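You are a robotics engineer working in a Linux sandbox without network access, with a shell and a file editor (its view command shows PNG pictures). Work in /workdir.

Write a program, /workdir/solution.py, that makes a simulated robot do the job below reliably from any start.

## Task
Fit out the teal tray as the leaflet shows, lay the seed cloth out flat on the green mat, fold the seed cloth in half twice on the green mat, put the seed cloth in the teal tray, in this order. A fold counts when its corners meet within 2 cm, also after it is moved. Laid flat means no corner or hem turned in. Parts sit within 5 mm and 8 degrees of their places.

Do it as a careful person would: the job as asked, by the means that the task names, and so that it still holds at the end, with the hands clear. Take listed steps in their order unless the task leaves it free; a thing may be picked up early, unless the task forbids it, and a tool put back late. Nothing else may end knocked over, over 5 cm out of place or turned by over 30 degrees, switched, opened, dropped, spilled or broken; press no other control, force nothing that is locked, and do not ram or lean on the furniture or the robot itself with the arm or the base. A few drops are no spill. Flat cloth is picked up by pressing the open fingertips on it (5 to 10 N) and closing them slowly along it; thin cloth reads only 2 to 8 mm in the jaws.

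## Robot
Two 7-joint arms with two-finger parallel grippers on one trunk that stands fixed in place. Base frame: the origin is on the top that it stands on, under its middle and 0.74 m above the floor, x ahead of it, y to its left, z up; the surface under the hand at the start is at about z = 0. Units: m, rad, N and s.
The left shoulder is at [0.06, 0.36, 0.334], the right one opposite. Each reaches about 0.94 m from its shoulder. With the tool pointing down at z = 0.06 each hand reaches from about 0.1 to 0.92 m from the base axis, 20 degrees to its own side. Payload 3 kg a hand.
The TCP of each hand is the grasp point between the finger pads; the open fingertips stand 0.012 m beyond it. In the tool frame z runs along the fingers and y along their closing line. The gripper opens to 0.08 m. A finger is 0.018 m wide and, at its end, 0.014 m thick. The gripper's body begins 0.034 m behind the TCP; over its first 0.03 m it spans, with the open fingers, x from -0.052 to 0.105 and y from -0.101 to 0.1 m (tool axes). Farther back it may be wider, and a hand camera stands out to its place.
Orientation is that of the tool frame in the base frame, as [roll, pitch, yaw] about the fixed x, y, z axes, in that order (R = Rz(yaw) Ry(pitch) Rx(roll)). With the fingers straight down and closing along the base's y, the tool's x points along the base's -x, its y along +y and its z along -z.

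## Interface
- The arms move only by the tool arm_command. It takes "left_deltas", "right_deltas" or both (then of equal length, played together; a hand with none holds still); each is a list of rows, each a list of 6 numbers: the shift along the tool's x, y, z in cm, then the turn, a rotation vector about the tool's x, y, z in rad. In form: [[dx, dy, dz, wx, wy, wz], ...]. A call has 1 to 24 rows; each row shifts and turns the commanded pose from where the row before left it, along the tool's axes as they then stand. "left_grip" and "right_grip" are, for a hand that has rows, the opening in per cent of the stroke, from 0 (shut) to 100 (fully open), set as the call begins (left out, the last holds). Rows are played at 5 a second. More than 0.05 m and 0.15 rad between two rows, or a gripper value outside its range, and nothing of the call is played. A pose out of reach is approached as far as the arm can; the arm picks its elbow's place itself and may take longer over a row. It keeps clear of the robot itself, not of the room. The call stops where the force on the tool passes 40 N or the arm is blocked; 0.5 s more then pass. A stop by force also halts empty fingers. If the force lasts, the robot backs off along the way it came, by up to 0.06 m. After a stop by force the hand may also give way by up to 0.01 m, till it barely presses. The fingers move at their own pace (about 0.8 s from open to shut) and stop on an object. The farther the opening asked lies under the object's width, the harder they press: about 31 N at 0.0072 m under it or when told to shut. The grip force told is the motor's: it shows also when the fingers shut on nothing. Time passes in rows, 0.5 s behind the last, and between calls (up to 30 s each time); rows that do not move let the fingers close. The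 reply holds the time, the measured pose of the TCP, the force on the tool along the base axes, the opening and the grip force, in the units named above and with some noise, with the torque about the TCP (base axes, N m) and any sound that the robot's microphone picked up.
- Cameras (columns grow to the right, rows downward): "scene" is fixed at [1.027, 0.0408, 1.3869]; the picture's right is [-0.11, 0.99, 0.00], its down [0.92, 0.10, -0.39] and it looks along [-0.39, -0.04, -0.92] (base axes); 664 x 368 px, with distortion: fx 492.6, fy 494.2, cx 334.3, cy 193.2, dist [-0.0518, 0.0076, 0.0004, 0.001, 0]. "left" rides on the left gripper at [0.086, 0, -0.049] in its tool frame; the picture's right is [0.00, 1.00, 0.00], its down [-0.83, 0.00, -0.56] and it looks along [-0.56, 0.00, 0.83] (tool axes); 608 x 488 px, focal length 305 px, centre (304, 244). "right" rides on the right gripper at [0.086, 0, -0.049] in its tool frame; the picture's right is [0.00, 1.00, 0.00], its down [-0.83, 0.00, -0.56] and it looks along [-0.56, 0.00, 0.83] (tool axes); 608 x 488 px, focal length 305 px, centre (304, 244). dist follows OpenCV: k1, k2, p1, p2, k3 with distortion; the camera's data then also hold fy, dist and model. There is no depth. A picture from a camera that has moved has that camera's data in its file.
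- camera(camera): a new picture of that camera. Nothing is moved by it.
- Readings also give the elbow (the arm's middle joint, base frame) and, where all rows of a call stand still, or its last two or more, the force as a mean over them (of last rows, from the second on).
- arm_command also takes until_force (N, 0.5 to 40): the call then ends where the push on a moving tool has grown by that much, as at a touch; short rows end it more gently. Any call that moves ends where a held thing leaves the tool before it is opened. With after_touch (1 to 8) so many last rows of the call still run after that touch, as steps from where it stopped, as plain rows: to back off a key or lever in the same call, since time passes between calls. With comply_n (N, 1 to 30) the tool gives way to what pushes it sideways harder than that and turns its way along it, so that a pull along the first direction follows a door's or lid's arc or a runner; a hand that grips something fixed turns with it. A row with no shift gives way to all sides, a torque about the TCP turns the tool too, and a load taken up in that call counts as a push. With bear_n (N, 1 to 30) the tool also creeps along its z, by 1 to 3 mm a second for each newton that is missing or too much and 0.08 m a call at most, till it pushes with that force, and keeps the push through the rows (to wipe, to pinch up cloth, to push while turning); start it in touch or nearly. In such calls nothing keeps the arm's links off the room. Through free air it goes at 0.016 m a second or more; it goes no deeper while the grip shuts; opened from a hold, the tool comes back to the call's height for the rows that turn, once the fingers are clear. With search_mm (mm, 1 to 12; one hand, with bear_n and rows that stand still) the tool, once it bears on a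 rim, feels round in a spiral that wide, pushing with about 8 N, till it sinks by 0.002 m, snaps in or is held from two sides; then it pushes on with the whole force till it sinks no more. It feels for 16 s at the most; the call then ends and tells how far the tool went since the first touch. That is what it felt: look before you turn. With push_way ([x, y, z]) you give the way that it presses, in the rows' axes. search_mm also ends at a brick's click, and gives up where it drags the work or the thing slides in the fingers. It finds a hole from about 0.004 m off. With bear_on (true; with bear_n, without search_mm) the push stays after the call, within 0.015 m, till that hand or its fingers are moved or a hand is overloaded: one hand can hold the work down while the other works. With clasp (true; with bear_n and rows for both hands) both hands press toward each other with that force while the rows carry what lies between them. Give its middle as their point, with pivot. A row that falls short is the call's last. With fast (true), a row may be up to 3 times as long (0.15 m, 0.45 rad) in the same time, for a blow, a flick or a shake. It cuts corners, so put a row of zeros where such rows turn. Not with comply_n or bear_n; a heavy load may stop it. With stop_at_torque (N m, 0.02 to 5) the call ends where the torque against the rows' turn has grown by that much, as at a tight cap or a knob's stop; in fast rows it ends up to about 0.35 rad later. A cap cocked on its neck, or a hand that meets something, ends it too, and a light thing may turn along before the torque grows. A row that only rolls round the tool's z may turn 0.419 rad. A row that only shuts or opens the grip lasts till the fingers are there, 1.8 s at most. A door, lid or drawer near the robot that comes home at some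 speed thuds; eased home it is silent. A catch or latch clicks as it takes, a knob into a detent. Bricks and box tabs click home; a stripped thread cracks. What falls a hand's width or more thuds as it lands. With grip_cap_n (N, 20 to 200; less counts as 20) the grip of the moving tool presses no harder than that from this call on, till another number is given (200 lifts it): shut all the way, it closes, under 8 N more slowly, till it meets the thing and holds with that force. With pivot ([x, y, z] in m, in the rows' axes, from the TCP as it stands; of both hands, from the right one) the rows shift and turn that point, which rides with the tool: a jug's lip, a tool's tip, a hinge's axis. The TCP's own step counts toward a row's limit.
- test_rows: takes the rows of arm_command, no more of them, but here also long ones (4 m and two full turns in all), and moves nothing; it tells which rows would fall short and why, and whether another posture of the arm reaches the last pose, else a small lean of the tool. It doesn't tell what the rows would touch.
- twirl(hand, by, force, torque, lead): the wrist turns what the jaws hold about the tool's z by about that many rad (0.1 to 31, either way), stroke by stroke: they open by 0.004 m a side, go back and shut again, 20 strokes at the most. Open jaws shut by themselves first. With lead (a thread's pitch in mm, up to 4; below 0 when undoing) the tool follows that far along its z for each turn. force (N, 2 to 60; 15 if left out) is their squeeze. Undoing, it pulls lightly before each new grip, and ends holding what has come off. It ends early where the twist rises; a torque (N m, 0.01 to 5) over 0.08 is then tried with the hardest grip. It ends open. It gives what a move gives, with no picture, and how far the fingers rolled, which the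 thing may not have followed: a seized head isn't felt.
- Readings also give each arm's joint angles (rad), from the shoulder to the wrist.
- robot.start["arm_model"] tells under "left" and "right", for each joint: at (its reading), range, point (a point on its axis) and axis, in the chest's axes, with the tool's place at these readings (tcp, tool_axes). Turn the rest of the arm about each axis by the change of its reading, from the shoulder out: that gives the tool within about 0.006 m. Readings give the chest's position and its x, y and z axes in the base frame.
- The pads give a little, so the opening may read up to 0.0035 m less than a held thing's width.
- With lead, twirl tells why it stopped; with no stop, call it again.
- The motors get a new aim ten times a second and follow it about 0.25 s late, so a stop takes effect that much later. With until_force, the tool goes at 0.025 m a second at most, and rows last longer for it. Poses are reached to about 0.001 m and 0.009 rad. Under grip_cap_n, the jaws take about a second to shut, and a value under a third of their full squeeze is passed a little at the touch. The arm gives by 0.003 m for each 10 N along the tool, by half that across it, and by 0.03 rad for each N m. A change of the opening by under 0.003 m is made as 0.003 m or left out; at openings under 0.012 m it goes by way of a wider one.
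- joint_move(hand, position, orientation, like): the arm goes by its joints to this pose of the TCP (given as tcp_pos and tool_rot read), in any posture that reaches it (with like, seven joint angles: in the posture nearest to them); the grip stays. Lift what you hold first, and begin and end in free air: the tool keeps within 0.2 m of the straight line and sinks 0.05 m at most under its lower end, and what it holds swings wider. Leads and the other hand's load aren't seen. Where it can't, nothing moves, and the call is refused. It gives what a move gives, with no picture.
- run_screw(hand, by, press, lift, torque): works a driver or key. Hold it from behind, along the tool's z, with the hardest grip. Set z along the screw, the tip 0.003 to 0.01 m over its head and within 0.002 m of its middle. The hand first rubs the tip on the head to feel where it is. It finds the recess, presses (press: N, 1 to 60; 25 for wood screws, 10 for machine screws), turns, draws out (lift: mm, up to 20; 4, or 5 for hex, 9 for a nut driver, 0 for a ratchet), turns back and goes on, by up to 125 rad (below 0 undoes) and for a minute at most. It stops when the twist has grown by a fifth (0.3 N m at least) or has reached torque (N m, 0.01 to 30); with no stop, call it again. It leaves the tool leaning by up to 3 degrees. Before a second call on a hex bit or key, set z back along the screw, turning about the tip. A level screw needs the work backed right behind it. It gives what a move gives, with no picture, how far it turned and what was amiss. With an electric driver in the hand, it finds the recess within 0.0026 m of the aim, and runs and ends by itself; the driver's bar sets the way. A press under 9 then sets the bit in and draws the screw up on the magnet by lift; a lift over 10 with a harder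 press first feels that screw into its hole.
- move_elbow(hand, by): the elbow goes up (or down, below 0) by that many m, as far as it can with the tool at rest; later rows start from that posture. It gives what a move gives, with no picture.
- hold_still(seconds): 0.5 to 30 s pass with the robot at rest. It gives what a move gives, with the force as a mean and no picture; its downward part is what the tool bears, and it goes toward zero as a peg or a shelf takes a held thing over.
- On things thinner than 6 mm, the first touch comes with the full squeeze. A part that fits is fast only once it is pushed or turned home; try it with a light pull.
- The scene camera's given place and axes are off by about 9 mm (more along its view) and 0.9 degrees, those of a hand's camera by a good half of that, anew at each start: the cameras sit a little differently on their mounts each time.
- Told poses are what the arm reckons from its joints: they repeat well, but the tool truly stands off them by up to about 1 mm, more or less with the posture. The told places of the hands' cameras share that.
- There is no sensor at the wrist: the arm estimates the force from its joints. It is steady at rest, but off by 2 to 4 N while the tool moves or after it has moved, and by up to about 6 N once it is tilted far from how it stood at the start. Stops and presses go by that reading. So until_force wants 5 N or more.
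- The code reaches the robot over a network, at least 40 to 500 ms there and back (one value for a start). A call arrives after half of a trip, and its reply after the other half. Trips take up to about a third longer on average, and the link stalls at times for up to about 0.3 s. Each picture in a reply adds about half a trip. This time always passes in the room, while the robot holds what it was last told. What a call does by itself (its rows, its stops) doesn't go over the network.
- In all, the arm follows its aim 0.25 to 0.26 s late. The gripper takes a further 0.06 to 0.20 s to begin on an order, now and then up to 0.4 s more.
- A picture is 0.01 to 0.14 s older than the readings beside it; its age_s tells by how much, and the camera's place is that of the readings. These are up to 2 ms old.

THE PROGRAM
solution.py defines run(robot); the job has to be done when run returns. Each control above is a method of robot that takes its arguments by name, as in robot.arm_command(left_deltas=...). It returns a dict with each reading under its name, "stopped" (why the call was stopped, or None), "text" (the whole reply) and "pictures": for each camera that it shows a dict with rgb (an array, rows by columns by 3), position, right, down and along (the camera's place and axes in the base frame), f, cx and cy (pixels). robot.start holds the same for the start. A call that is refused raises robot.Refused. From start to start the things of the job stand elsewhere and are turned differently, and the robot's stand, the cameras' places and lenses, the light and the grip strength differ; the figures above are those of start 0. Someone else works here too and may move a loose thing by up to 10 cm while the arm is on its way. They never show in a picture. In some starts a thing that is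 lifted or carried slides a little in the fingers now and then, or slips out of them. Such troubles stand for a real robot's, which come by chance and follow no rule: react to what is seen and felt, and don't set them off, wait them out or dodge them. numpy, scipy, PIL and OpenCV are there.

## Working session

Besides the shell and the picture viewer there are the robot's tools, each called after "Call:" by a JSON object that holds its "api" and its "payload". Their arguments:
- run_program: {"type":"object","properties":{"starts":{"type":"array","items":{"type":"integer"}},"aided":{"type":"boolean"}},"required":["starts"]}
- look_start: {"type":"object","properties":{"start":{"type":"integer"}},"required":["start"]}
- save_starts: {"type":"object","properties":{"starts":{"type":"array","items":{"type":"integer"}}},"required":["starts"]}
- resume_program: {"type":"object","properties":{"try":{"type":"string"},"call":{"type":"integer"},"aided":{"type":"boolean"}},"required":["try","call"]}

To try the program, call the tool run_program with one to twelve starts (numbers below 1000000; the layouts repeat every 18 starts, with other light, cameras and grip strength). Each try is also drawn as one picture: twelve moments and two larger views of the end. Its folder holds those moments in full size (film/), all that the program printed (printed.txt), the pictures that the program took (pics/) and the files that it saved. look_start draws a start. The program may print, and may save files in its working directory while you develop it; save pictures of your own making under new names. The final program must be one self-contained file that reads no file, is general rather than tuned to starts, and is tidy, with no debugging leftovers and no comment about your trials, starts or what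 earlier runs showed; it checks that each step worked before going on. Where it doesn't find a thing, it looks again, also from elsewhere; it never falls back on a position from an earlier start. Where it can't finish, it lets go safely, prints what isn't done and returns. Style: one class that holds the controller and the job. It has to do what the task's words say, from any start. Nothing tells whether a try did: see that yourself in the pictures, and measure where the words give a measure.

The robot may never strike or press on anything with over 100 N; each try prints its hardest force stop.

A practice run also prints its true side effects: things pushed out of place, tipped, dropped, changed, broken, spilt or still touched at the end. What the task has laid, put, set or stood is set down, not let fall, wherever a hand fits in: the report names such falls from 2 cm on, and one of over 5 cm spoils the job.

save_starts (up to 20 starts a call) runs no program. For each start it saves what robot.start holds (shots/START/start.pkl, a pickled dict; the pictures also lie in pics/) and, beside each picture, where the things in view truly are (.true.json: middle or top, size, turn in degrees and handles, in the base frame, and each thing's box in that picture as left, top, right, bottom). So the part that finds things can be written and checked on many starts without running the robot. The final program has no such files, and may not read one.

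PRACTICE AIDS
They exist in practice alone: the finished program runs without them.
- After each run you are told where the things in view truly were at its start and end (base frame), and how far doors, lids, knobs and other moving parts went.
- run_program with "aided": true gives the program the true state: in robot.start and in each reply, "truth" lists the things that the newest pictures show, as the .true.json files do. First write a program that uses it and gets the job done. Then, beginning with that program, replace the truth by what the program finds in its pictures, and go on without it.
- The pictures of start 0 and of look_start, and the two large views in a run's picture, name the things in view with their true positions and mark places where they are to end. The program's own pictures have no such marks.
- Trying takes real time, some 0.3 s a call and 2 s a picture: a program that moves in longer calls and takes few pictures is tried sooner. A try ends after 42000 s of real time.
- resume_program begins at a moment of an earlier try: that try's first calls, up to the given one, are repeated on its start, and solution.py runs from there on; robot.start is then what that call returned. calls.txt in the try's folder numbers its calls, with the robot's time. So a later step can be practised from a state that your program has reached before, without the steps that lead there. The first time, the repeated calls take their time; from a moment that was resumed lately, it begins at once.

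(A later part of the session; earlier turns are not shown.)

```bash
cd /workdir && cut -c1-700 runs/045_start2/log.txt | head -70
```

```text
FORCE {'step': 0.013} time: 6.8 | left_tcp_pos: [0.3853, 0.1999, 0.0298] | left_tool_rot: [-3.133, -0.002, 1.572] | left_force: [0.6, 1.0, 0.4] | left_torque: [-0.1, 0.22, 0.07] | left_gripper_width: 0.044 | left_grasp_force: 0.0 | left_joint angles: [0.387, 0.281, 0.042, 2.789, -0.106, 0.082, -1.035] | left_elbow: [0.213, 0.294, 0.615] | right_tcp_pos: [0.4502, -0.2998, 0.3501] | right_tool_rot: [-3.14, 0.002, -2.646] | right_force: [-1.4, 0.2, -1.0] | right_torque: [-0.07, 0.0, 0.03] | right_gripper_width: 0.0801 | right_grasp_force: 0.1 | right_joint angles: [0.215, -0.487, -0.056, 2.513, -0.03, 1.112, -0.318] | right_elbow: [-0.012, -0.381, 0.6519] | left joints allow a turn about the to
   6.8 SHORT left [ 0.385  0.2    0.022 -1.571  0.     0.   ] off 8 [ 0.39  0.28  0.04  2.79 -0.11  0.08 -1.03] [0.213, 0.294, 0.615] stopped in row 4 (left hand): the force on the tool passed its limit at 40 N (the readings are from after the stop); the commanded pose is now the mea
0.385 0.0 0 0 [ 0.38  0.35  0.02  2.72 -0.12  0.09 -1.04] [0.2032, 0.3031, 0.622] [None, None]
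FORCE {'step': 0.0112, 'rest': 2, 'opening': 0.0, 'bear_n': 8} time: 20.4 | left_tcp_pos: [0.3856, 0.1789, 0.0123] | left_tool_rot: [-3.14, 0.002, 0.001] | left_force: [2.0, 0.9, 4.4] | left_mean force: [-1.83, 4.72, 12.53] | left_torque: [-0.02, 0.09, 0.03] | left_gripper_width: 0.0 | left_grasp_force: 0.0 | left_joint angles: [0.229, 0.379, 0.129, 2.705, -0.656, 0.079, -2.136] | left_elbow: [0.2461, 0.306, 0.5969] | right_tcp_pos: [0.4501, -0.2998, 0.3501] | right_tool_rot: [-3.14, 0.002, -2.646] | right_force: [-1.8, -0.1, -0.9] | right_mean force: [-1.66, 0.23, -0.81] | right_torque: [-0.19, 0.06, 0.03] | right_gripper_width: 0.0801 | right_grasp_force: 0.1 | right_joint angles: [0.215, 
0.385 0.0 0 1 [ 0.23  0.38  0.13  2.7  -0.66  0.08 -2.14] [0.217, 0.3229, 0.618] [None, 'stopped in row 4 (left hand): the force on the tool passed its limit at 54 N (the readings']
FORCE {'step': 0.0112, 'rest': 2, 'opening': 0.0, 'bear_n': 8} time: 30.2 | left_tcp_pos: [0.3918, 0.1998, 0.0134] | left_tool_rot: [3.141, -0.004, 1.571] | left_force: [1.8, 0.1, 0.7] | left_torque: [-0.24, 0.3, 0.23] | left_gripper_width: 0.016 | left_grasp_force: 1.7 | left_joint angles: [0.391, 0.354, 0.01, 2.754, -0.208, 0.033, -0.963] | left_elbow: [0.233, 0.2881, 0.6021] | right_tcp_pos: [0.4501, -0.2997, 0.3502] | right_tool_rot: [-3.14, 0.002, -2.646] | right_force: [-1.7, 0.6, -0.9] | right_torque: [-0.01, 0.06, 0.0] | right_gripper_width: 0.0801 | right_grasp_force: 0.1 | right_joint angles: [0.215, -0.487, -0.056, 2.513, -0.03, 1.112, -0.318] | right_elbow: [-0.012, -0.381, 0.651
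0.385 0.0 0 2 [ 0.39  0.35  0.01  2.75 -0.21  0.03 -0.96] [0.205, 0.304, 0.621] [None, 'stopped in row 3 (left hand): the force on the tool passed its limit at 40 N (the readings']
FORCE {'step': 0.0112, 'rest': 2, 'opening': 0.0, 'bear_n': 8} time: 40.6 | left_tcp_pos: [0.3857, 0.1973, 0.0125] | left_tool_rot: [-3.14, 0.002, 0.002] | left_force: [1.0, 0.2, 0.1] | left_torque: [-0.07, 0.17, 0.05] | left_gripper_width: 0.0434 | left_grasp_force: 0.0 | left_joint angles: [0.138, 0.375, 0.148, 2.716, -0.775, 0.079, -2.091] | left_elbow: [0.248, 0.322, 0.5979] | right_tcp_pos: [0.4501, -0.3, 0.3498] | right_tool_rot: [-3.14, 0.002, -2.646] | right_force: [-1.9, 0.1, -1.2] | right_torque: [0.1, -0.26, 0.08] | right_gripper_width: 0.0801 | right_grasp_force: 0.1 | right_joint angles: [0.215, -0.487, -0.056, 2.513, -0.03, 1.114, -0.318] | right_elbow: [-0.012, -0.381, 0.6519]
0.385 0.0 0 3 [ 0.14  0.38  0.15  2.72 -0.78  0.08 -2.09] [0.218, 0.337, 0.619] [None, 'stopped in row 2 (left hand): the force on the tool passed its limit at 62 N (the readings']
FORCE {'step': 0.0112, 'rest': 2, 'opening': 0.0, 'bear_n': 8} time: 50.6 | left_tcp_pos: [0.3888, 0.1978, 0.0134] | left_tool_rot: [3.14, 0.152, 1.569] | left_force: [1.1, -0.2, -0.8] | left_torque: [-0.02, 0.33, 0.09] | left_gripper_width: 0.033 | left_grasp_force: 0.1 | left_joint angles: [-0.01, 0.396, 0.405, 2.791, 0.154, -0.073, -1.361] | left_elbow: [0.2519, 0.329, 0.5959] | right_tcp_pos: [0.4501, -0.2999, 0.3499] | right_tool_rot: [-3.14, 0.002, -2.646] | right_force: [-2.2, 0.1, -0.5] | right_torque: [-0.04, -0.15, 0.07] | right_gripper_width: 0.0801 | right_grasp_force: 0.1 | right_joint angles: [0.215, -0.487, -0.056, 2.513, -0.03, 1.112, -0.318] | right_elbow: [-0.012, -0.381, 0
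0.385 0.15 0 0 [-0.01  0.4   0.4   2.79  0.15 -0.07 -1.36] [0.2189, 0.3379, 0.6181] [None, 'stopped in row 2 (left hand): the force on the tool passed its limit at 47 N (the readings']
0.385 0.15 0 1 [-0.17  0.43  0.5   2.65 -0.58  0.3  -2.26] [0.234, 0.36, 0.61] [None, None]
FORCE {'step': 0.0112, 'rest': 2, 'opening': 0.0, 'bear_n': 8} time: 70.4 | left_tcp_pos: [0.394, 0.1981, 0.0138] | left_tool_rot: [-3.14, 0.148, 1.572] | left_force: [0.9, -0.8, 0.8] | left_torque: [-0.05, 0.18, 0.09] | left_gripper_width: 0.0193 | left_grasp_force: 0.1 | left_joint angles: [-0.003, 0.398, 0.382, 2.777, 0.093, -0.058, -1.316] | left_elbow: [0.2531, 0.3301, 0.5961] | right_tcp_pos: [0.45, -0.3, 0.3499] | right_tool_rot: [-3.14, 0.002, -2.646] | right_force: [-2.9, 0.3, -0.6] | right_torque: [-0.09, -0.01, 0.09] | right_gripper_width: 0.0801 | right_grasp_force: 0.0 | right_joint angles: [0.215, -0.487, -0.056, 2.513, -0.03, 1.114, -0.318] | right_elbow: [-0.012, -0.3798, 0.6
0.385 0.15 0 2 [-0.    0.4   0.38  2.78  0.09 -0.06 -1.32] [0.222, 0.3388, 0.617] [None, 'stopped in row 3 (left hand): the force on the tool passed its limit at 103 N (the reading']
FORCE {'step': 0.0112, 'rest': 2, 'opening': 0.0, 'bear_n': 8} time: 80.0 | left_tcp_pos: [0.3843, 0.1998, 0.0134] | left_tool_rot: [3.141, 0.143, 0.0] | left_force: [1.4, -1.1, 0.2] | left_torque: [0.0, 0.24, 0.01] | left_gripper_width: 0.0 | left_grasp_force: 0.1 | left_joint angles: [-0.26, 0.426, 0.529, 2.67, -0.644, 0.295, -2.264] | left_elbow: [0.2592, 0.3701, 0.5918] | right_tcp_pos: [0.4501, -0.3, 0.3499] | right_tool_rot: [-3.14, 0.002, -2.646] | right_force: [-2.5, 0.3, -1.0] | right_torque: [-0.02, -0.1, -0.05] | right_gripper_width: 0.0801 | right_grasp_force: 0.1 | right_joint angles: [0.215, -0.487, -0.056, 2.513, -0.03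, 1.114, -0.318] | right_elbow: [-0.012, -0.3799, 0.6521] |
0.385 0.15 0 3 [-0.26  0.43  0.53  2.67 -0.64  0.3  -2.26] [0.2291, 0.373, 0.613] [None, 'stopped in row 2 (left hand): the force on the tool passed its limit at 53 N (the readings']
FORCE {'step': 0.0112, 'rest': 2, 'opening': 0.0, 'bear_n': 8} time: 89.7 | left_tcp_pos: [0.4066, 0.1991, 0.0136] | left_tool_rot: [-3.14, 0.004, 1.569] | left_force: [2.2, -1.3, 1.4] | left_torque: [0.14, 0.35, 0.07] | left_gripper_width: 0.037 | left_grasp_force: 0.0 | left_joint angles: [0.227, 0.377, 0.101, 2.698, -0.456, 0.077, -0.798] | left_elbow: [0.2459, 0.3091, 0.5981] | right_tcp_pos: [0.4501, -0.2999, 0.3499] | right_tool_rot: [-3.14, 0.002, -2.646] | right_force: [-3.0, 0.2, -0.5] | right_torque: [-0.11, 0.0, 0.07] | right_gripper_width: 0.0801 | right_grasp_force: 0.0 | right_joint angles: [0.215, -0.487, -0.056, 2.513, -0.03, 1.114, -0.318] | right_elbow: [-0.012, -0.3799, 0.
0.4 0.0 0 0 [ 0.23  0.38  0.1   2.7  -0.46  0.08 -0.8 ] [0.219, 0.3231, 0.617] [None, 'stopped in row 3 (left hand): the force on the tool passed its limit at 71 N (the readings']
0.4 0.0 0 1 [-0.05  0.43  0.35  2.63 -0.92  0.18 -1.96] [0.237, 0.3509, 0.6078] [None, None]
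FORCE {'step': 0.0112, 'rest': 2, 'opening': 0.0, 'bear_n': 8} time: 109.6 | left_tcp_pos: [0.4015, 0.1993, 0.0125] | left_tool_rot: [-3.142, 0.0, 1.569] | left_force: [-1.2, -0.6, 7.9] | left_torque: [0.03, 0.12, 0.0] | left_gripper_width: 0.035 | left_grasp_force: 0.0 | left_joint angles: [0.225, 0.377, 0.096, 2.705, -0.52, 0.07, -0.74] | left_elbow: [0.2462, 0.309, 0.5971] | right_tcp_pos: [0.45, -0.3, 0.3499] | right_tool_rot: [-3.14, 0.002, -2.646] | right_force: [-3.1, 0.2, -0.9] | right_torque: [-0.13, -0.19, 0.08] | right_gripper_width: 0.0801 | right_grasp_force: 0.1 | right_joint angles: [0.215, -0.487, -0.056, 2.513, -0.03, 1.114, -0.318] | right_elbow: [-0.012, -0.3799, 0.6518] |
0.4 0.0 0 2 [ 0.22  0.38  0.1   2.7  -0.52  0.07 -0.74] [0.2181, 0.325, 0.6171] [None, 'stopped in row 2 (left hand): the force on the tool passed its limit at 58 N (the readings']
FORCE {'step': 0.0112, 'rest': 2, 'opening': 0.0, 'bear_n': 8} time: 119.0 | left_tcp_pos: [0.4002, 0.1978, 0.0127] | left_tool_rot: [-3.14, 0.002, -0.002] | left_force: [0.1, 1.1, 0.4] | left_torque: [-0.2, 0.04, 0.14] | left_gripper_width: 0.023 | left_grasp_force: 2.7 | left_joint angles: [-0.108, 0.421, 0.346, 2.649, -0.976, 0.169, -1.965] | left_elbow: [0.262, 0.354, 0.591] | right_tcp_pos: [0.45, -0.3, 0.3499] | right_tool_rot: [-3.14, 0.002, -2.646] | right_force: [-2.9, -0.3, -1.1] | right_torque: [-0.14, -0.07, -0.09] | right_gripper_width: 0.0801 | right_grasp_force: 0.1 | right_joint angles: [0.215, -0.487, -0.056, 2.513, -0.03, 1.114, -0.318] | right_elbow: [-0.012, -0.38, 0.6521
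0.4 0.0 0 3 [-0.11  0.42  0.35  2.65 -0.98  0.17 -1.96] [0.232, 0.362, 0.6109] [None, 'stopped in row 2 (left hand): the force on the tool passed its limit at 56 N (the readings']
FORCE {'step': 0.0112, 'rest': 2, 'opening': 0.0, 'bear_n': 8} time: 128.7 | left_tcp_pos: [0.427, 0.1988, 0.0135] | left_tool_rot: [3.142, 0.0, 1.564] | left_force: [1.9, 0.3, 1.0] | left_torque: [-0.22, 0.32, 0.08] | left_gripper_width: 0.016 | left_grasp_force: 2.2 | left_joint angles: [0.143, 0.401, 0.157, 2.637, -0.527, 0.122, -0.768] | left_elbow: [0.255, 0.3191, 0.5931] | right_tcp_pos: [0.4501, -0.3, 0.35] | right_tool_rot: [-3.14, 0.002, -2.646] | right_force: [-3.1, -0.1, -1.0] | right_torque: [-0.21, -0.09, -0.02] | right_gripper_width: 0.0801 | right_grasp_force: 0.1 | right_joint angles: [0.215, -0.487, -0.056, 2.513, -0.03, 1.114, -0.318] | right_elbow: [-0.0118, -0.38, 0.652] 
0.42 0.0 0 0 [ 0.14  0.4   0.16  2.64 -0.53  0.12 -0.77] [0.2289, 0.3311, 0.6121] [None, 'stopped in row 3 (left hand): the force on the tool passed its limit at 70 N (the readings']
FORCE {'rest': 5, 'bear_n': 8} time: 136.8 | left_tcp_pos: [0.4198, 0.2009, 0.0124] | left_tool_rot: [3.14, -0.002, 0.003] | left_force: [1.0, -0.2, -0.6] | left_mean force: [0.4, 0.55, 0.6] | left_torque: [-0.15, 0.28, 0.1] | left_gripper_width: 0.0442 | left_grasp_force: 0.0 | left_joint angles: [-0.178, 0.449, 0.394, 2.604, -0.962, 0.202, -2.005] | left_elbow: [0.268, 0.3649, 0.5861] | right_tcp_pos: [0.4501, -0.3, 0.3499] | right_tool_rot: [-3.14, 0.002, -2.646] | right_force: [-3.0, 0.0, -1.2] | right_mean force: [-2.94, -0.06, -1.13] | right_torque: [-0.05, -0.12, 0.18] | right_gripper_width: 0.0801 | right_grasp_force: 0.1 | right_joint angles: [0.215, -0.487, -0.056, 2.513, -0.03, 1.
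0.42 0.0 0 1 [-0.14  0.47  0.42  2.58 -0.94  0.22 -1.97] [0.248, 0.3642, 0.601] ['stopped in row 5 (left hand): the force on the tool passed its limit at 40 N (the readings', None]
FORCE {'rest': 5, 'bear_n': 8} time: 147.1 | left_tcp_pos: [0.4203, 0.2002, 0.0123] | left_tool_rot: [3.141, 0.002, 1.571] | left_force: [1.1, -0.3, 0.6] | left_mean force: [0.5, -0.45, 1.1] | left_torque: [0.06, 0.15, -0.03] | left_gripper_width: 0.0434 | left_grasp_force: 1.0 | left_joint angles: [0.134, 0.4, 0.157, 2.653, -0.567, 0.11, -0.728] | left_elbow: [0.2551, 0.3211, 0.5929] | right_tcp_pos: [0.4501, -0.2999, 0.3499] | right_tool_rot: [-3.14, 0.002, -2.646] | right_force: [-3.0, 0.1, -1.2] | right_mean force: [-3.07, 0.1, -1.19] | right_torque: [-0.07, -0.22, 0.16] | right_gripper_width: 0.0801 | right_grasp_force: 0.0 | right_joint angles: [0.215, -0.487, -0.056, 2.513, -0.03, 1.1
FORCE {'step': 0.0112, 'rest': 2, 'opening': 0.0, 'bear_n': 8} time: 148.4 | left_tcp_pos: [0.435, 0.2002, 0.0123] | left_tool_rot: [-3.14, 0.0, 1.572] | left_force: [2.6, -0.1, 0.2] | left_torque: [-0.17, 0.49, 0.14] | left_gripper_width: 0.0 | left_grasp_force: 0.0 | left_joint angles: [0.101, 0.417, 0.183, 2.613, -0.548, 0.14, -0.757] | left_elbow: [0.26, 0.325, 0.59] | right_tcp_pos: [0.4501, -0.2999, 0.3499] | right_tool_rot: [-3.14, 0.002, -2.646] | right_force: [-2.8, 0.0, -1.2] | right_torque: [-0.09, -0.15, 0.17] | right_gripper_width: 0.0801 | right_grasp_force: 0.1 | right_joint angles: [0.215, -0.487, -0.056, 2.513, -0.03, 1.112, -0.318] | right_elbow: [-0.0121, -0.3801, 0.652] |
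0.42 0.0 0 2 [ 0.1   0.42  0.18  2.61 -0.55  0.14 -0.76] [0.233, 0.336, 0.6098] ['stopped in row 6 (left hand): the force on the tool passed its limit at 40 N (the readings', 'stopped in row 3 (left hand): the force on the tool passed its limit at 40 N (the readings']
FORCE {'step': 0.0112, 'rest': 2, 'opening': 0.0, 'bear_n': 8} time: 158.0 | left_tcp_pos: [0.4198, 0.1961, 0.0127] | left_tool_rot: [-3.14, 0.0, 0.0] | left_force: [0.5, 0.0, 0.8] | left_torque: [-0.07, 0.24, 0.07] | left_gripper_width: 0.0308 | left_grasp_force: 2.1 | left_joint angles: [-0.192, 0.456, 0.421, 2.595, -0.974, 0.222, -1.988] | left_elbow: [0.2691, 0.3661, 0.585] | right_tcp_pos: [0.45, -0.3001, 0.3499] | right_tool_rot: [-3.14, 0.002, -2.646] | right_force: [-3.0, -0.1, -1.6] | right_torque: [0.02, -0.04, 0.08] | right_gripper_width: 0.0801 | right_grasp_force: 0.1 | right_joint angles: [0.215, -0.487, -0.056, 2.513, -0.03, 1.114, -0.318] | right_elbow: [-0.012, -0.3799, 0.65
0.42 0.0 0 3 [-0.19  0.46  0.42  2.6  -0.97  0.22 -1.99] [0.241, 0.3719, 0.606] [None, 'stopped in row 2 (left hand): the force on the tool passed its limit at 40 N (the readings']
FORCE {'step': 0.0112, 'rest': 2, 'opening': 0.0, 'bear_n': 8} time: 169.6 | left_tcp_pos: [0.392, 0.2001, 0.0124] | left_tool_rot: [3.141, 0.0, 1.572] | left_force: [2.0, -0.4, -1.3] | left_torque: [-0.19, 0.4, 0.12] | left_gripper_width: 0.0274 | left_grasp_force: 1.9 | left_joint angles: [-0.485, 0.52, 0.667, 2.627, -1.292, 0.326, -0.18] | left_elbow: [0.2721, 0.4139, 0.5761] | right_tcp_pos: [0.4501, -0.3, 0.3499] | right_tool_rot: [-3.14, 0.002, -2.646] | right_force: [-3.0, 0.0, -1.6] | right_torque: [-0.09, -0.07, -0.08] | right_gripper_width: 0.0801 | right_grasp_force: 0.0 | right_joint angles: [0.215, -0.487, -0.056, 2.513, -0.03, 1.112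, -0.318] | right_elbow: [-0.012, -0.3801, 0.6
0.385 0.0 -0.02 0 [-0.48  0.52  0.67  2.63 -1.29  0.33 -0.18] [0.2421, 0.4111, 0.6002] [None, 'stopped in row 2 (left hand): the force on the tool passed its limit at 106 N (the reading']
FORCE {'step': 0.0112, 'rest': 2, 'opening': 0.0, 'bear_n': 8} time: 179.8 | left_tcp_pos: [0.3843, 0.1963, 0.0134] | left_tool_rot: [-3.14, 0.004, 0.002] | left_force: [0.4, -0.2, 0.3] | left_torque: [-0.13, 0.14, 0.06] | left_gripper_width: 0.019 | left_grasp_force: 2.6 | left_joint angles: [-0.71, 0.641, 0.876, 2.627, -1.428, 0.483, -1.674] | left_elbow: [0.2771, 0.462, 0.5561] | right_tcp_pos: [0.4502, -0.2999, 0.3499] | right_tool_rot: [-3.14, 0.002, -2.646] | right_force: [-2.1, 0.4, -1.2] | right_torque: [-0.19, -0.17, 0.14] | right_gripper_width: 0.0801 | right_grasp_force: 0.0 | right_joint angles: [0.213, -0.487, -0.056, 2.513, -0.03, 1.112, -0.318] | right_elbow: [-0.0119, -0.3801
0.385 0.0 -0.02 1 [-0.71  0.64  0.88  2.63 -1.43  0.48 -1.67] [0.25, 0.456, 0.5811] [None, 'stopped in row 2 (left hand): the force on the tool passed its limit at 72 N (the readings']
FORCE {'rest': 5, 'bear_n': 8} time: 188.6 | left_tcp_pos: [0.3861, 0.1996, 0.0124] | left_tool_rot: [3.141, 0.0, 1.567] | left_force: [1.1, -0.2, 0.7] | left_mean force: [1.45, 0.1, 0.74] | left_torque: [0.09, 0.28, 0.06] | left_gripper_width: 0.0437 | left_grasp_force: 0.0 | left_joint angles: [-0.457, 0.504, 0.642, 2.641, -1.295, 0.304, -0.171] | left_elbow: [0.271, 0.4091, 0.5789] | right_tcp_pos: [0.4501, -0.2999, 0.3499] | right_tool_rot: [-3.14, 0.002, -2.646] | right_force: [-3.0, 0.1, -0.9] | right_mean force: [-2.92, 0.21, -1.0] | right_torque: [-0.14, -0.26, -0.06] | right_gripper_width: 0.0801 | right_grasp_force: 0.1 | right_joint angles: [0.215, -0.487, -0.056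, 2.513, -0.03, 1.
FORCE {'step': 0.0112, 'rest': 2, 'opening': 0.0, 'bear_n': 8} time: 190.2 | left_tcp_pos: [0.4083, 0.2001, 0.0125] | left_tool_rot: [-3.138, 0.0, 1.568] | left_force: [1.7, -0.6, -1.2] | left_mean force: [-1.46, 1.0, 6.93] | left_torque: [-0.04, 0.62, -0.13] | left_gripper_width: 0.0 | left_grasp_force: 0.0 | left_joint angles: [-0.475, 0.532, 0.658, 2.592, -1.225, 0.335, -0.255] | left_elbow: [0.2761, 0.414, 0.5731] | right_tcp_pos: [0.4501, -0.2999, 0.3499] | right_tool_rot: [-3.14, 0.002, -2.646] | right_force: [-3.0, 0.1, -1.2] | right_mean force: [-3.0, 0.12, -0.91] | right_torque: [-0.12, -0.23, -0.03] | right_gripper_width: 0.0801 | right_grasp_force: 0.2 | right_joint angles: [0.213
0.385 0.0 -0.02 2 [-0.48  0.53  0.66  2.59 -1.23  0.34 -0.26] [0.247, 0.4121, 0.597] ['stopped in row 5 (left hand): the force on the tool passed its limit at 40 N (the readings', 'stopped in row 4 (left hand): the force on the tool passed its limit at 40 N (the readings']
FORCE {'step': 0.0112, 'rest': 2, 'opening': 0.0, 'bear_n': 8} time: 199.8 | left_tcp_pos: [0.3854, 0.1965, 0.0131] | left_tool_rot: [-3.14, 0.0, -0.003] | left_force: [1.2, -0.6, 0.9] | left_torque: [-0.05, 0.36, 0.08] | left_gripper_width: 0.0176 | left_grasp_force: 2.1 | left_joint angles: [-0.689, 0.628, 0.857, 2.625, -1.424, 0.468, -1.676] | left_elbow: [0.277, 0.458, 0.5579] | right_tcp_pos: [0.4501, -0.2999, 0.3499] | right_tool_rot: [-3.14, 0.002, -2.646] | right_force: [-2.8, 0.2, -0.7] | right_torque: [-0.14, -0.1, 0.13] | right_gripper_width: 0.0801 | right_grasp_force: 0.1 | right_joint angles: [0.213, -0.487, -0.056, 2.513, -0.03, 1.112, -0.318] | right_elbow: [-0.012, -0.3799, 
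0.385 0.0 -0.02 3 [-0.69  0.63  0.86  2.62 -1.42  0.47 -1.68] [0.2499, 0.4519, 0.5829] [None, 'stopped in row 2 (left hand): the force on the tool passed its limit at 118 N (the reading']
```

```bash
cd /workdir && cat > dev/t_force.py <<'E'
import re,glob,numpy as np,sys
rows=[]
for f in sorted(glob.glob('runs/*/log.txt')):
    if '045_' in f: continue
    if len(sys.argv)>1 and f.split('/')[1][:3]<sys.argv[1]: continue
    for l in open(f):
        m=re.match(r'\s*([\d.]+) (pinch|pressed|swept)\s',l)
        if not m: continue
        for h,x,y,z,w in re.findall(r'([lr]) \[\s*(-?\d+)\s+(-?\d+)\s+(-?\d+)\] F\[.*?\] w(-?[\d.]+)',l):
            x,y,z=int(x),int(y),int(z)
            if z>45: continue
            d=np.hypot(x-60,y-(360 if h=='l' else -360))
            s=re.search(r'\((left|right) hand\): the force on the tool passed its limit at (\d+)',l)
            rows.append((m.group(2),d,z,int(s.group(2)) if s and s.group(1)[0]==h else 0,f.split('/')[1],m.group(1),h,float(w)))
for kind in('pressed','pinch','swept'):
    print(kind)
    for a,b in((0,340),(340,370),(370,400),(400,430),(430,470),(470,550),(550,900)):
        r=[q for q in rows if q[0]==kind and a<=q[1]<b]
        print('  ',a,b,len(r),'z<=13: %d'%sum(q[2]<=13 for q in r),[(q[3],q[2]) for q in r if q[3]])
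for q in rows:
    if q[3]: print(q)
E
python3 dev/t_force.py; cat dev/t_pass.py | head -40; cat dev/a1.py; cat dev/tools.py
```

```text
pressed
   0 340 1 z<=13: 0 []
   340 370 14 z<=13: 4 [(64, 14), (55, 15)]
   370 400 26 z<=13: 4 []
   400 430 86 z<=13: 26 []
   430 470 90 z<=13: 17 []
   470 550 106 z<=13: 11 []
   550 900 365 z<=13: 37 []
pinch
   0 340 0 z<=13: 0 []
   340 370 5 z<=13: 2 [(59, 14), (57, 13), (54, 14), (57, 15)]
   370 400 24 z<=13: 1 [(60, 14), (58, 12), (59, 14), (57, 14), (54, 14)]
   400 430 52 z<=13: 4 []
   430 470 121 z<=13: 17 [(40, 12), (69, 25)]
   470 550 129 z<=13: 7 []
   550 900 292 z<=13: 33 []
swept
   0 340 0 z<=13: 0 []
   340 370 0 z<=13: 0 []
   370 400 0 z<=13: 0 []
   400 430 3 z<=13: 0 []
   430 470 6 z<=13: 0 []
   470 550 3 z<=13: 0 []
   550 900 122 z<=13: 7 []
('pinch', np.float64(358.0223456713282), 14, 59, '007_start3', '93.3', 'l', 2.9)
('pinch', np.float64(451.6558424287236), 12, 40, '007_start4', '54.4', 'l', 11.5)
('pinch', np.float64(442.3855784267837), 25, 69, '015_start4', '188.9', 'l', 27.6)
('pinch', np.float64(375.479693192588), 14, 60, '041_start4', '1192.4', 'l', 2.6)
('pinch', np.float64(393.86418979135436), 12, 58, '041_start7', '989.8', 'r', 2.3)
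('pinch', np.float64(363.06473252024904), 13, 57, '041_start7', '1173.0', 'r', 44.1)
('pressed', np.float64(364.01785670486004), 14, 64, '041_start7', '1190.0', 'r', 44.1)
('pinch', np.float64(373.48360071092816), 14, 59, '041_start7', '1191.8', 'r', 2.3)
('pinch', np.float64(386.10361303670805), 14, 57, '044_start0', '162.9', 'r', 2.7)
('pinch', np.float64(357.91200035762984), 14, 54, '044_start12', '196.8', 'r', 2.4)
('pinch', np.float64(359.57335830119564), 15, 57, '044_start2', '306.8', 'l', 44.0)
('pressed', np.float64(358.2192066319169), 15, 55, '044_start2', '323.7', 'l', 43.7)
('pinch', np.float64(371.2384678343558), 14, 54, '044_start2', '325.8', 'l', 2.5)
import sys; sys.path.insert(0,'/workdir/dev')
from tools import *
g=source(); globals().update({k:v for k,v in g.items() if not k.startswith('__')})
for run in sorted(glob.glob('/workdir/runs/%s_*'%sys.argv[1])):
    S=[pickle.load(open(f,'rb')) for f in sorted(glob.glob(run+'/show_*.pkl'))]
    for k,(a,b) in enumerate(zip(S,S[1:])):
        if len(a['poses'])!=2 or not a['truth'] or not b['truth'] or b['edge'] is None: continue
        if b['truth'][0]['lies_open']<0.75: continue
        c0=np.array(a['truth'][0]['own_corners']); c1=np.array(b['truth'][0]['own_corners'])
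        L,R=a['poses']['left'],a['poses']['right']
        line=unit(L[:2]-R[:2]); fwd=-left_of(line)
        flip=(a['edge'].mean(0)-L[:2])@fwd>0
        idx=[np.linalg.norm(c0[:,:2]-p[:2],axis=1).argmin() for p in (L,R)]
        dist=[np.linalg.norm(c0[i,:2]-p[:2]) for i,p in zip(idx,(L,R))]
        ang=[abs(np.degrees(wrap(p[3]-heading(line),np.pi))) for p in (L,R)]
        o=[np.argmax(c1[:,:2]@w) for w in ([1,1],[1,-1],[-1,1],[-1,-1])]
        d=lambda i,j:np.linalg.norm(c1[o[i]]-c1[o[j]])*1000
        print(run[-7:].strip('_'),k+1,'FLIP' if flip else 'same','open %.2f->%.2f'%(a['truth'][0]['lies_open'],b['truth'][0]['lies_open']),'dist %2.0f %2.0f'%(dist[0]*1000,dist[1]*1000),'ang %2.0f %2.0f'%tuple(ang),
          '| front %.0f rear %.0f left %.0f right %.0f'%(d(0,1),d(2,3),d(0,2),d(1,3)),'| x FL %.0f FR %.0f RL %.0f RR %.0f'%tuple(c1[o,0]*1000),'z',(c1[o,2]*1000).astype(int))

def run(robot):
    job = RESUME(robot)
    try:
        edge = job.see_cloth(); SHOW(job, edge)
        near = hem_of(four_corners(edge), np.pi); f = near.facing
        grips = {h: hem_grip(near.middle - SIDE[h] * (near.length / 2 - 0.02) * left_of(way(f)), -way(f), f - np.pi - SIDE[h] * np.pi / 2) for h in HANDS}
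        job.pinch(grips); job.spread()
        edge = job.see_cloth()
        job.fold(edge, 0.0, {h: SIDE[h] * (CLOTH / 2 - 0.02) for h in HANDS}, 1, job.mat[:2] + [0.085, 0.0])
        edge = job.see_cloth()
        job.fold(edge, np.pi / 2, {'left': 0.01}, 2, None)
        SHOW(job, job.see_cloth())
    except Trouble as e:
        NOTE('TROUBLE', e)
import json, cv2, numpy as np, glob, pickle
def load(path):
    path = path.replace('.png', '')
    d = json.load(open(path + '.json'))
    d = {k: np.array(v) if isinstance(v, list) else v for k, v in d.items()}
    d['rgb'] = cv2.imread(path + '.png')[..., ::-1].copy()
    return d
def truth(i):
    out = []; seen = set()
    for c in ['scene', 'right', 'left']:
        for t in json.load(open(f'/workdir/shots/{i%18}/pics/000_{c}.true.json'))['things']:
            t.pop('box', None); k = json.dumps(t)
            if k not in seen: seen.add(k); out.append(t)
    return out
def mat_y(i):
    return {0:.005,1:.005,2:.055,3:.005,4:.055,5:-.095,6:.005,7:-.095,8:.005,9:.005,10:.055,11:.055,12:-.095,13:.005,14:.005,15:.005,16:.005,17:.055}[i%18]
def tile(ims, cols):
    H=max(i.shape[0] for i in ims);W=max(i.shape[1] for i in ims)
    rows=(len(ims)+cols-1)//cols
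    M=np.zeros((rows*H,cols*W,3),np.uint8)
    for k,i in enumerate(ims):
        if i.ndim==2: i=np.dstack([i]*3)
        M[k//cols*H:k//cols*H+i.shape[0],k%cols*W:k%cols*W+i.shape[1]]=i
    return M
def save(name, rgb): cv2.imwrite(name, np.ascontiguousarray(rgb[..., ::-1]) if rgb.ndim==3 else rgb)
def pics(run, cam=''):
    return sorted((f for f in glob.glob(f'/workdir/runs/{run}/pics/*{cam}.png') if '/000_' not in f), key=lambda f: int(f.split('/')[-1].split('_')[0]))
def source():
    g = {}
    exec(''.join(open(f).read() for f in sorted(glob.glob('/workdir/src/*.py'))), g)
    return g
def views(n, run='029'):
    d = pickle.load(open(f'/workdir/runs/{run}_start{n}/views.pkl', 'rb'))
    for v in d['views']: v.rgb = v.rgb.astype(np.float32)
    return d
class Run:
    """Calibrated views of a run's pictures."""
    def __init__(s, run, g):
        s.g, s.run = g, run
        V = [g['make_view'](load(f), 'left' if 'left' in f else 'right', 0.08) for f in pics(run)[:6]]
        s.gains, s.mounts, s.mat, _ = g['calibrate'](V, g['locate_mat'](V[:2]))
    def view(s, name, opening=0.08):
        f = name if '/' in name else f'/workdir/runs/{s.run}/pics/{name}.png'
        g = s.g; hand = 'left' if 'left' in f else 'right'
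        v = g['make_view'](load(f), hand, opening)
        M = np.array([[0, 1, 0], [-0.829, 0, -0.559], [-0.559, 0, 0.829]]).T
        A = v.axes @ M.T; tcp = v.place - A @ g['CAMERA_MOUNT']
        pitch, roll, yaw = g['Rotation'].from_matrix(A @ g['FLIP']).as_euler('yxz')
        v.rgb = np.where(v.rgb.min(-1, keepdims=True) > 250, v.rgb, v.rgb * s.gains[hand])
        v = g['remounted'](v, s.mounts[hand]); v.tcp = g['pose'](tcp, tcp[2], yaw, -pitch, roll)
        return v
def overlay(g, v, pts, scale=3, box=None):
    px = g['project'](v, pts); lo = np.maximum(px.min(0) - 25, 0).astype(int); hi = (px.max(0) + 25).astype(int)
    im = cv2.resize(np.clip(v.rgb, 0, 255).astype(np.uint8)[lo[1]:hi[1], lo[0]:hi[0]], None, fx=scale, fy=scale, interpolation=cv2.INTER_CUBIC)
    for p in px: cv2.circle(im, tuple(np.round((p - lo + 0.5) * scale - 0.5).astype(int).tolist()), 1, (255, 0, 0), -1)
    return im
```

```bash
cd /workdir && for s in 3 5 7 11; do echo == $s; sed -n '/FLAT/,$p' runs/044_start$s/log.txt | grep -E 'CN|lifted|far|pressed|swept' | cut -c1-150; done; ls runs/044_start3 | head -40; grep -n camera runs/044_start3/calls.txt | cut -c1-60 | head -30
```

```text
== 3
  77.6 pressed   l [661 146  14] F[-1  1  6] w44.2 g0 | r [ 669 -127   13] F[0 0 4] w44.2 g0 |  rt188
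  80.5 lifted    l [638 146  24] F[ 0  2 -3] w2.6 g28 | r [ 646 -128   25] F[ 0 -1 -1] w2.6 g28 |  rt200
   CN pinched [[638,163,11],[367,153,3],[371,-160,1],[646,-150,15]] pairs 271 276 all 419 0.028
   far [433.  -1.] -0.006 0.309 near [749.   6.] 0.0
   CN over [[516,161,77],[435,155,3],[431,-156,1],[515,-152,78]] pairs 110 114 all 337 0.092
   CN laid [[469,152,6],[423,154,2],[430,-156,4],[465,-159,5]] pairs 35 46 all 316 0.021
   CN open [[489,152,6],[423,154,2],[431,-156,4],[471,-161,18]] pairs 43 66 all 319 0.02
  96.5 pressed   l [502 136  16] F[1 0 1] w0.0 g20 | r [ 500 -138   18] F[0 0 2] w0.0 g22 |  rt260
  99.4 swept     l [462 135  15] F[2 0 4] w79.8 g0 | r [ 461 -136   16] F[ 4 -1  4] w80.1 g0 |  rt276
   CN swept [[379,139,11],[392,146,2],[434,-163,1],[442,-165,15]] pairs 16 17 all 315 0.017
   CN FOLDED [[379,139,11],[392,146,2],[434,-163,1],[442,-165,15]] pairs 16 17 all 315 0.017
 111.7 pressed   l [448 136  14] F[-1  1  4] w43.4 g0 | r [ 461 -374  300] F[-1  1  0] w80.1 g0 |  rt293
 114.1 lifted    l [450 116  26] F[ 0  2 -2] w3.4 g28 | r [ 461 -374  300] F[0 1 0] w80.1 g0 |  rt306
   CN pinched [[393,119,49],[410,133,8],[434,-163,1],[442,-165,15]] pairs 16 47 all 300 0.049
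   far [ 513. -154.] 1.673 0.16 near [454. 151.] 1.734
   CN over [[431,-111,108],[441,-68,69],[434,-163,1],[442,-165,15]] pairs 16 59 all 119 0.108
   CN laid [[454,-156,38],[456,-107,7],[437,-161,1],[443,-163,13]] pairs 14 28 all 58 0.041
   CN open [[451,-175,5],[457,-145,34],[436,-162,1],[440,-164,7]] pairs 7 16 all 43 0.034
 132.1 pressed   l [497 -89  16] F[-1  3  3] w0.0 g20 | r [ 461 -374  300] F[0 0 0] w80.1 g0 |  rt382
 134.5 swept     l [ 501 -128   16] F[0 4 7] w79.8 g1 | r [ 461 -374  300] F[0 0 0] w80.1 g0 |  rt399
   CN swept [[449,-180,4],[455,-170,13],[438,-167,1],[441,-170,6]] pairs 7 13 all 21 0.027
   CN FOLDED [[449,-180,4],[455,-170,13],[438,-167,1],[441,-170,6]] pairs 7 13 all 21 0.027
 154.1 pressed   l [496 -31  15] F[1 1 6] w68.4 g0 | r [ 461 -374  299] F[ 1 -2  1] w80.1 g0 |  rt426
 156.9 lifted    l [504 -64  24] F[ 1 -1 -2] w6.0 g19 | r [ 461 -374  299] F[ 1 -1  1] w80.1 g0 |  rt447
   CN spine [[453,-191,5],[459,-175,13],[442,-179,1],[445,-181,6]] pairs 6 13 all 21 0.045
   CN turned [[443,88,5],[454,100,11],[438,102,1],[440,98,5]] pairs 6 10 all 19 0.087
   CN stowed [[478,255,13],[488,271,18],[476,257,5],[478,258,11]] pairs 4 6 all 23 0.059
   CN END [[479,256,13],[488,272,18],[477,259,5],[478,259,11]] pairs 4 6 all 21 0.038
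== 5
 109.5 pressed   l [663  40  14] F[-1  0  5] w44.0 g1 | r [ 663 -232   15] F[-1 -1  6] w44.0 g1 |  rt307
 111.9 lifted    l [640  41  24] F[-1  0 -1] w1.6 g40 | r [ 640 -232   26] F[-1  0  0] w1.6 g41 |  rt316
   CN pinched [[370,-254,12],[640,-249,28],[641,61,24],[367,55,4]] pairs 271 275 all 416 0.028
   far [ 419. -101.] -0.002 0.3 near [749. -95.] 0.0
   CN over [[427,-255,13],[511,-248,92],[512,61,90],[422,54,4]] pairs 116 125 all 336 0.093
   CN laid [[426,-253,14],[453,-254,19],[453,55,18],[424,54,1]] pairs 27 34 all 310 0.021
   CN open [[433,-257,11],[447,-258,3],[435,56,9],[423,53,3]] pairs 14 16 all 314 0.017
 127.5 pressed   l [487  36  15] F[-1  2  3] w0.0 g31 | r [ 486 -237   19] F[-1  0  2] w0.0 g32 |  rt366
 129.8 swept     l [448  36  15] F[2 0 4] w80.0 g0 | r [ 447 -237   16] F[2 0 5] w80.0 g0 |  rt376
   CN swept [[425,-253,11],[441,-257,3],[435,55,9],[423,53,3]] pairs 14 18 all 312 0.016
   CN FOLDED [[425,-253,11],[441,-257,3],[435,55,9],[423,53,3]] pairs 14 18 all 312 0.016
 140.6 pressed   l [490  41  13] F[-1  3  4] w44.0 g0 | r [ 462 -475  298] F[0 1 2] w80.0 g0 |  rt393
 142.9 lifted    l [491  20  25] F[ 0  1 -1] w3.6 g41 | r [ 462 -475  298] F[0 1 2] w80.0 g0 |  rt405
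   CN pinched [[426,-250,11],[442,-253,3],[448,42,22],[448,51,1]] pairs 18 23 all 304 0.038
   far [ 512. -257.] 1.533 0.175 near [499.  54.] 1.611
   CN over [[426,-250,11],[442,-253,3],[456,-161,89],[476,-143,85]] pairs 18 27 all 141 0.113
   CN laid [[426,-250,11],[442,-253,3],[463,-199,27],[471,-185,24]] pairs 16 18 all 80 0.058
   CN open [[425,-249,11],[441,-253,3],[453,-273,6],[436,-254,12]] pairs 10 12 all 37 0.035
 156.9 pressed   l [ 504 -189   17] F[-1  1  2] w0.0 g32 | r [ 462 -476  298] F[-1  1  1] w80.0 g0 |  rt464
 159.2 swept     l [ 503 -230   17] F[-2 -1  6] w79.6 g0 | r [ 462 -476  298] F[0 1 1] w80.0 g0 |  rt476
   CN swept [[425,-257,11],[441,-260,3],[452,-280,4],[433,-260,7]] pairs 9 9 all 36 0.034
   CN FOLDED [[425,-257,11],[441,-260,3],[452,-280,4],[433,-260,7]] pairs 9 9 all 36 0.034
 179.6 pressed   l [ 500 -137   14] F[-3  4  8] w68.0 g1 | r [ 461 -475  298] F[ 0 -1  1] w80.0 g0 |  rt498
 182.8 lifted    l [ 498 -171   24] F[0 2 0] w4.0 g42 | r [ 461 -475  298] F[ 0 -1  1] w80.0 g0 |  rt515
   CN spine [[422,-259,11],[437,-265,3],[445,-283,6],[429,-263,8]] pairs 9 10 all 34 0.044
   CN turned [[419,-3,11],[432,-10,3],[436,-19,5],[425,3,8]] pairs 9 10 all 25 0.089
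   CN stowed [[436,160,16],[450,159,7],[453,154,9],[445,174,15]] pairs 6 17 all 22 0.06
   CN END [[438,172,16],[451,171,7],[454,166,9],[446,188,16]] pairs 6 16 all 24 0.043
== 7
 117.7 pressed   l [682  35  14] F[-2  2  4] w44.5 g1 | r [ 668 -236   13] F[-1  0  5] w44.1 g1 |  rt321
 120.1 lifted    l [658  36  23] F[-1 -1  0] w2.7 g34 | r [ 645 -235   26] F[1 4 0] w2.0 g34 |  rt331
   CN pinched [[379,-248,5],[645,-245,36],[660,55,10],[392,62,1]] pairs 268 268 all 413 0.036
   far [ 434. -102.] -0.02 0.307 near [747. -96.] 0.0
   CN over [[434,-256,7],[515,-242,99],[515,59,75],[437,53,1]] pairs 108 123 all 332 0.099
   CN laid [[431,-256,7],[466,-249,29],[472,52,5],[427,49,1]] pairs 42 45 all 311 0.029
   CN open [[431,-257,6],[453,-247,36],[487,41,5],[427,47,1]] pairs 39 60 all 304 0.036
 136.9 pressed   l [504  33  16] F[-1  2  1] w0.0 g27 | r [ 500 -240   15] F[1 1 2] w0.0 g26 |  rt387
 139.4 swept     l [465  34  15] F[1 1 3] w80.0 g0 | r [ 461 -240   15] F[2 1 4] w80.0 g0 |  rt400
   CN swept [[432,-258,1],[434,-264,2],[412,44,5],[429,50,1]] pairs 6 18 all 314 0.017
   CN FOLDED [[432,-258,1],[434,-264,2],[412,44,5],[429,50,1]] pairs 6 18 all 314 0.017
 151.4 pressed   l [483  34  14] F[-3  2  5] w43.7 g0 | r [ 461 -476  300] F[1 1 0] w80.0 g0 |  rt419
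 153.9 lifted    l [483  13  25] F[-1  1 -1] w5.1 g34 | r [ 461 -476  300] F[1 1 0] w80.0 g0 |  rt433
   CN pinched [[432,-260,1],[435,-265,2],[429,22,48],[453,36,8]] pairs 6 49 all 302 0.048
   far [ 512. -265.] 1.58 0.155 near [490.  48.] 1.668
   CN over [[432,-260,1],[435,-265,2],[449,-183,112],[474,-164,84]] pairs 6 42 all 138 0.112
   CN laid [[434,-260,1],[437,-265,3],[448,-218,41],[469,-206,14]] pairs 6 36 all 68 0.043
   CN open [[433,-260,1],[435,-265,1],[440,-276,13],[460,-256,30]] pairs 5 17 all 40 0.035
 172.8 pressed   l [ 503 -198   16] F[-1  2  3] w0.0 g26 | r [ 460 -476  300] F[1 1 0] w80.0 g0 |  rt505
 175.3 swept     l [ 504 -238   16] F[-3  4  6] w80.0 g1 | r [ 460 -476  300] F[1 1 0] w80.0 g0 |  rt513
   CN swept [[433,-263,1],[435,-268,1],[439,-278,12],[454,-267,20]] pairs 5 15 all 29 0.036
   CN FOLDED [[433,-263,1],[435,-268,1],[439,-278,12],[454,-267,20]] pairs 5 15 all 29 0.036
 195.0 pressed   l [ 510 -145   15] F[-3  4  7] w68.6 g1 | r [ 460 -476  300] F[ 1  0 -1] w80.0 g0 |  rt535
 198.7 lifted    l [ 511 -178   24] F[-1  2  1] w8.2 g34 | r [ 460 -476  300] F[ 1  0 -1] w80.0 g0 |  rt556
   CN spine [[432,-278,1],[434,-283,1],[438,-294,12],[453,-276,18]] pairs 5 16 all 27 0.044
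   CN turned [[431,0,1],[432,-6,1],[434,-11,11],[450,4,14]] pairs 6 11 all 24 0.088
   CN stowed [[439,157,6],[439,158,7],[440,157,15],[454,174,21]] pairs 1 8 all 27 0.062
   CN END [[439,167,6],[440,168,7],[440,167,15],[455,184,21]] pairs 2 8 all 28 0.037
== 11
 164.1 pressed   l [675 189  14] F[0 1 4] w44.1 g0 | r [649 -83  14] F[0 0 5] w44.1 g1 |  rt437
 167.3 lifted    l [653 192  24] F[-2  1  2] w2.7 g20 | r [625 -81  24] F[-1  0 -3] w2.7 g6 |  rt450
   CN pinched [[387,252,1],[655,202,24],[624,-98,12],[351,-62,1]] pairs 274 276 all 423 0.036
   far [434. -13.] -0.02 0.137 near [750.  55.] 0.0
   CN over [[447,233,1],[514,202,89],[515,-97,77],[432,-81,1]] pairs 114 115 all 345 0.101
   CN laid [[469,203,1],[471,133,18],[466,-166,10],[396,-101,1]] pairs 72 96 all 369 0.03
   CN open [[468,203,1],[437,131,22],[474,-166,19],[396,-101,1]] pairs 81 103 all 369 0.022
 187.4 pressed   l [504 121  19] F[-1  0  2] w0.0 g16 | r [ 498 -151   16] F[0 2 1] w0.0 g15 |  rt525
 190.1 swept     l [465 122  15] F[ 0 -2  5] w80.1 g0 | r [ 460 -150   14] F[2 0 4] w80.1 g0 |  rt536
   CN swept [[458,202,2],[407,133,10],[436,-160,2],[397,-103,1]] pairs 69 86 all 363 0.018
   CN FOLDED [[458,202,2],[407,133,10],[436,-160,2],[397,-103,1]] pairs 69 86 all 363 0.018
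 204.2 pressed   l [500 180  14] F[-1  0  3] w43.8 g0 | r [ 462 -324  300] F[ 0  1 -2] w80.1 g0 |  rt554
 206.9 lifted    l [496 158  27] F[-1  0  1] w3.0 g20 | r [ 462 -324  300] F[ 0  0 -2] w80.1 g0 |  rt564
   CN pinched [[464,177,13],[404,136,10],[439,-160,2],[399,-101,1]] pairs 71 73 all 338 0.033
   far [ 483. -155.] 1.682 0.092 near [512. 189.] 1.369
   CN over [[419,-48,86],[386,5,1],[438,-160,2],[399,-101,1]] pairs 71 102 all 173 0.101
   CN laid [[434,-112,9],[383,2,18],[438,-160,2],[399,-102,1]] pairs 37 49 all 172 0.043
   CN open [[434,-149,19],[387,4,20],[438,-160,2],[399,-102,1]] pairs 21 61 all 173 0.04
 223.3 pressed   l [466 -88  18] F[0 0 1] w0.0 g15 | r [ 462 -324  300] F[-2  0 -1] w80.1 g0 |  rt619
 226.0 swept     l [ 471 -128   17] F[-2  1  5] w80.1 g0 | r [ 462 -324  300] F[-2  0 -2] w80.1 g0 |  rt630
   CN swept [[433,-157,10],[391,0,15],[441,-166,1],[400,-105,1]] pairs 15 62 all 174 0.037
   CN FOLDED [[433,-157,10],[390,0,14],[441,-166,1],[400,-105,1]] pairs 15 62 all 174 0.037
 247.8 pressed   l [473 -20  15] F[-2  1  5] w68.1 g0 | r [ 462 -324  300] F[-1  0  0] w80.1 g0 |  rt655
 251.9 lifted    l [473 -54  27] F[0 0 3] w5.1 g20 | r [ 462 -324  300] F[-1  0  0] w80.1 g0 |  rt676
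   CN spine [[423,-162,10],[395,-42,16],[433,-175,1],[397,-102,4]] pairs 19 61 all 139 0.06
   CN turned [[450,139,7],[450,232,57],[457,120,1],[444,199,1]] pairs 21 61 all 125 0.1
   CN stowed [[466,314,13],[473,418,29],[472,292,6],[463,353,6]] pairs 24 40 all 128 0.072
   CN END [[466,316,13],[490,449,10],[472,294,6],[463,355,5]] pairs 24 40 all 156 0.046
calls.txt
film
film.png
log.txt
pics
printed.txt
show_01.pkl
show_01.png
show_02.pkl
show_02.png
show_03.pkl
show_03.png
show_04.pkl
show_04.png
show_05.pkl
show_05.png
show_06.pkl
show_06.png
show_07.pkl
show_07.png
snap_01.png
snap_02.png
solution.py
2:2 1.5 s camera
3:3 1.7 s camera
5:5 5.2 s camera
6:6 5.3 s camera
8:8 7.9 s camera
9:9 8.1 s camera
11:11 11.0 s camera
12:12 11.2 s camera
24:24 35.2 s camera
25:25 35.4 s camera
46:46 71.1 s camera
47:47 71.2 s camera
53:53 80.6 s camera
56:56 86.4 s camera
57:57 86.6 s camera
59:59 89.4 s camera
62:62 91.8 s camera
63:63 92.0 s camera
64:64 92.1 s camera
71:71 100.5 s camera
74:74 104.5 s camera
75:75 104.6 s camera
81:81 114.2 s camera
83:83 118.2 s camera
85:85 120.8 s camera
88:88 127.6 s camera
89:89 127.8 s camera
96:96 135.7 s camera
99:99 140.8 s camera
100:100 141.0 s camera
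```

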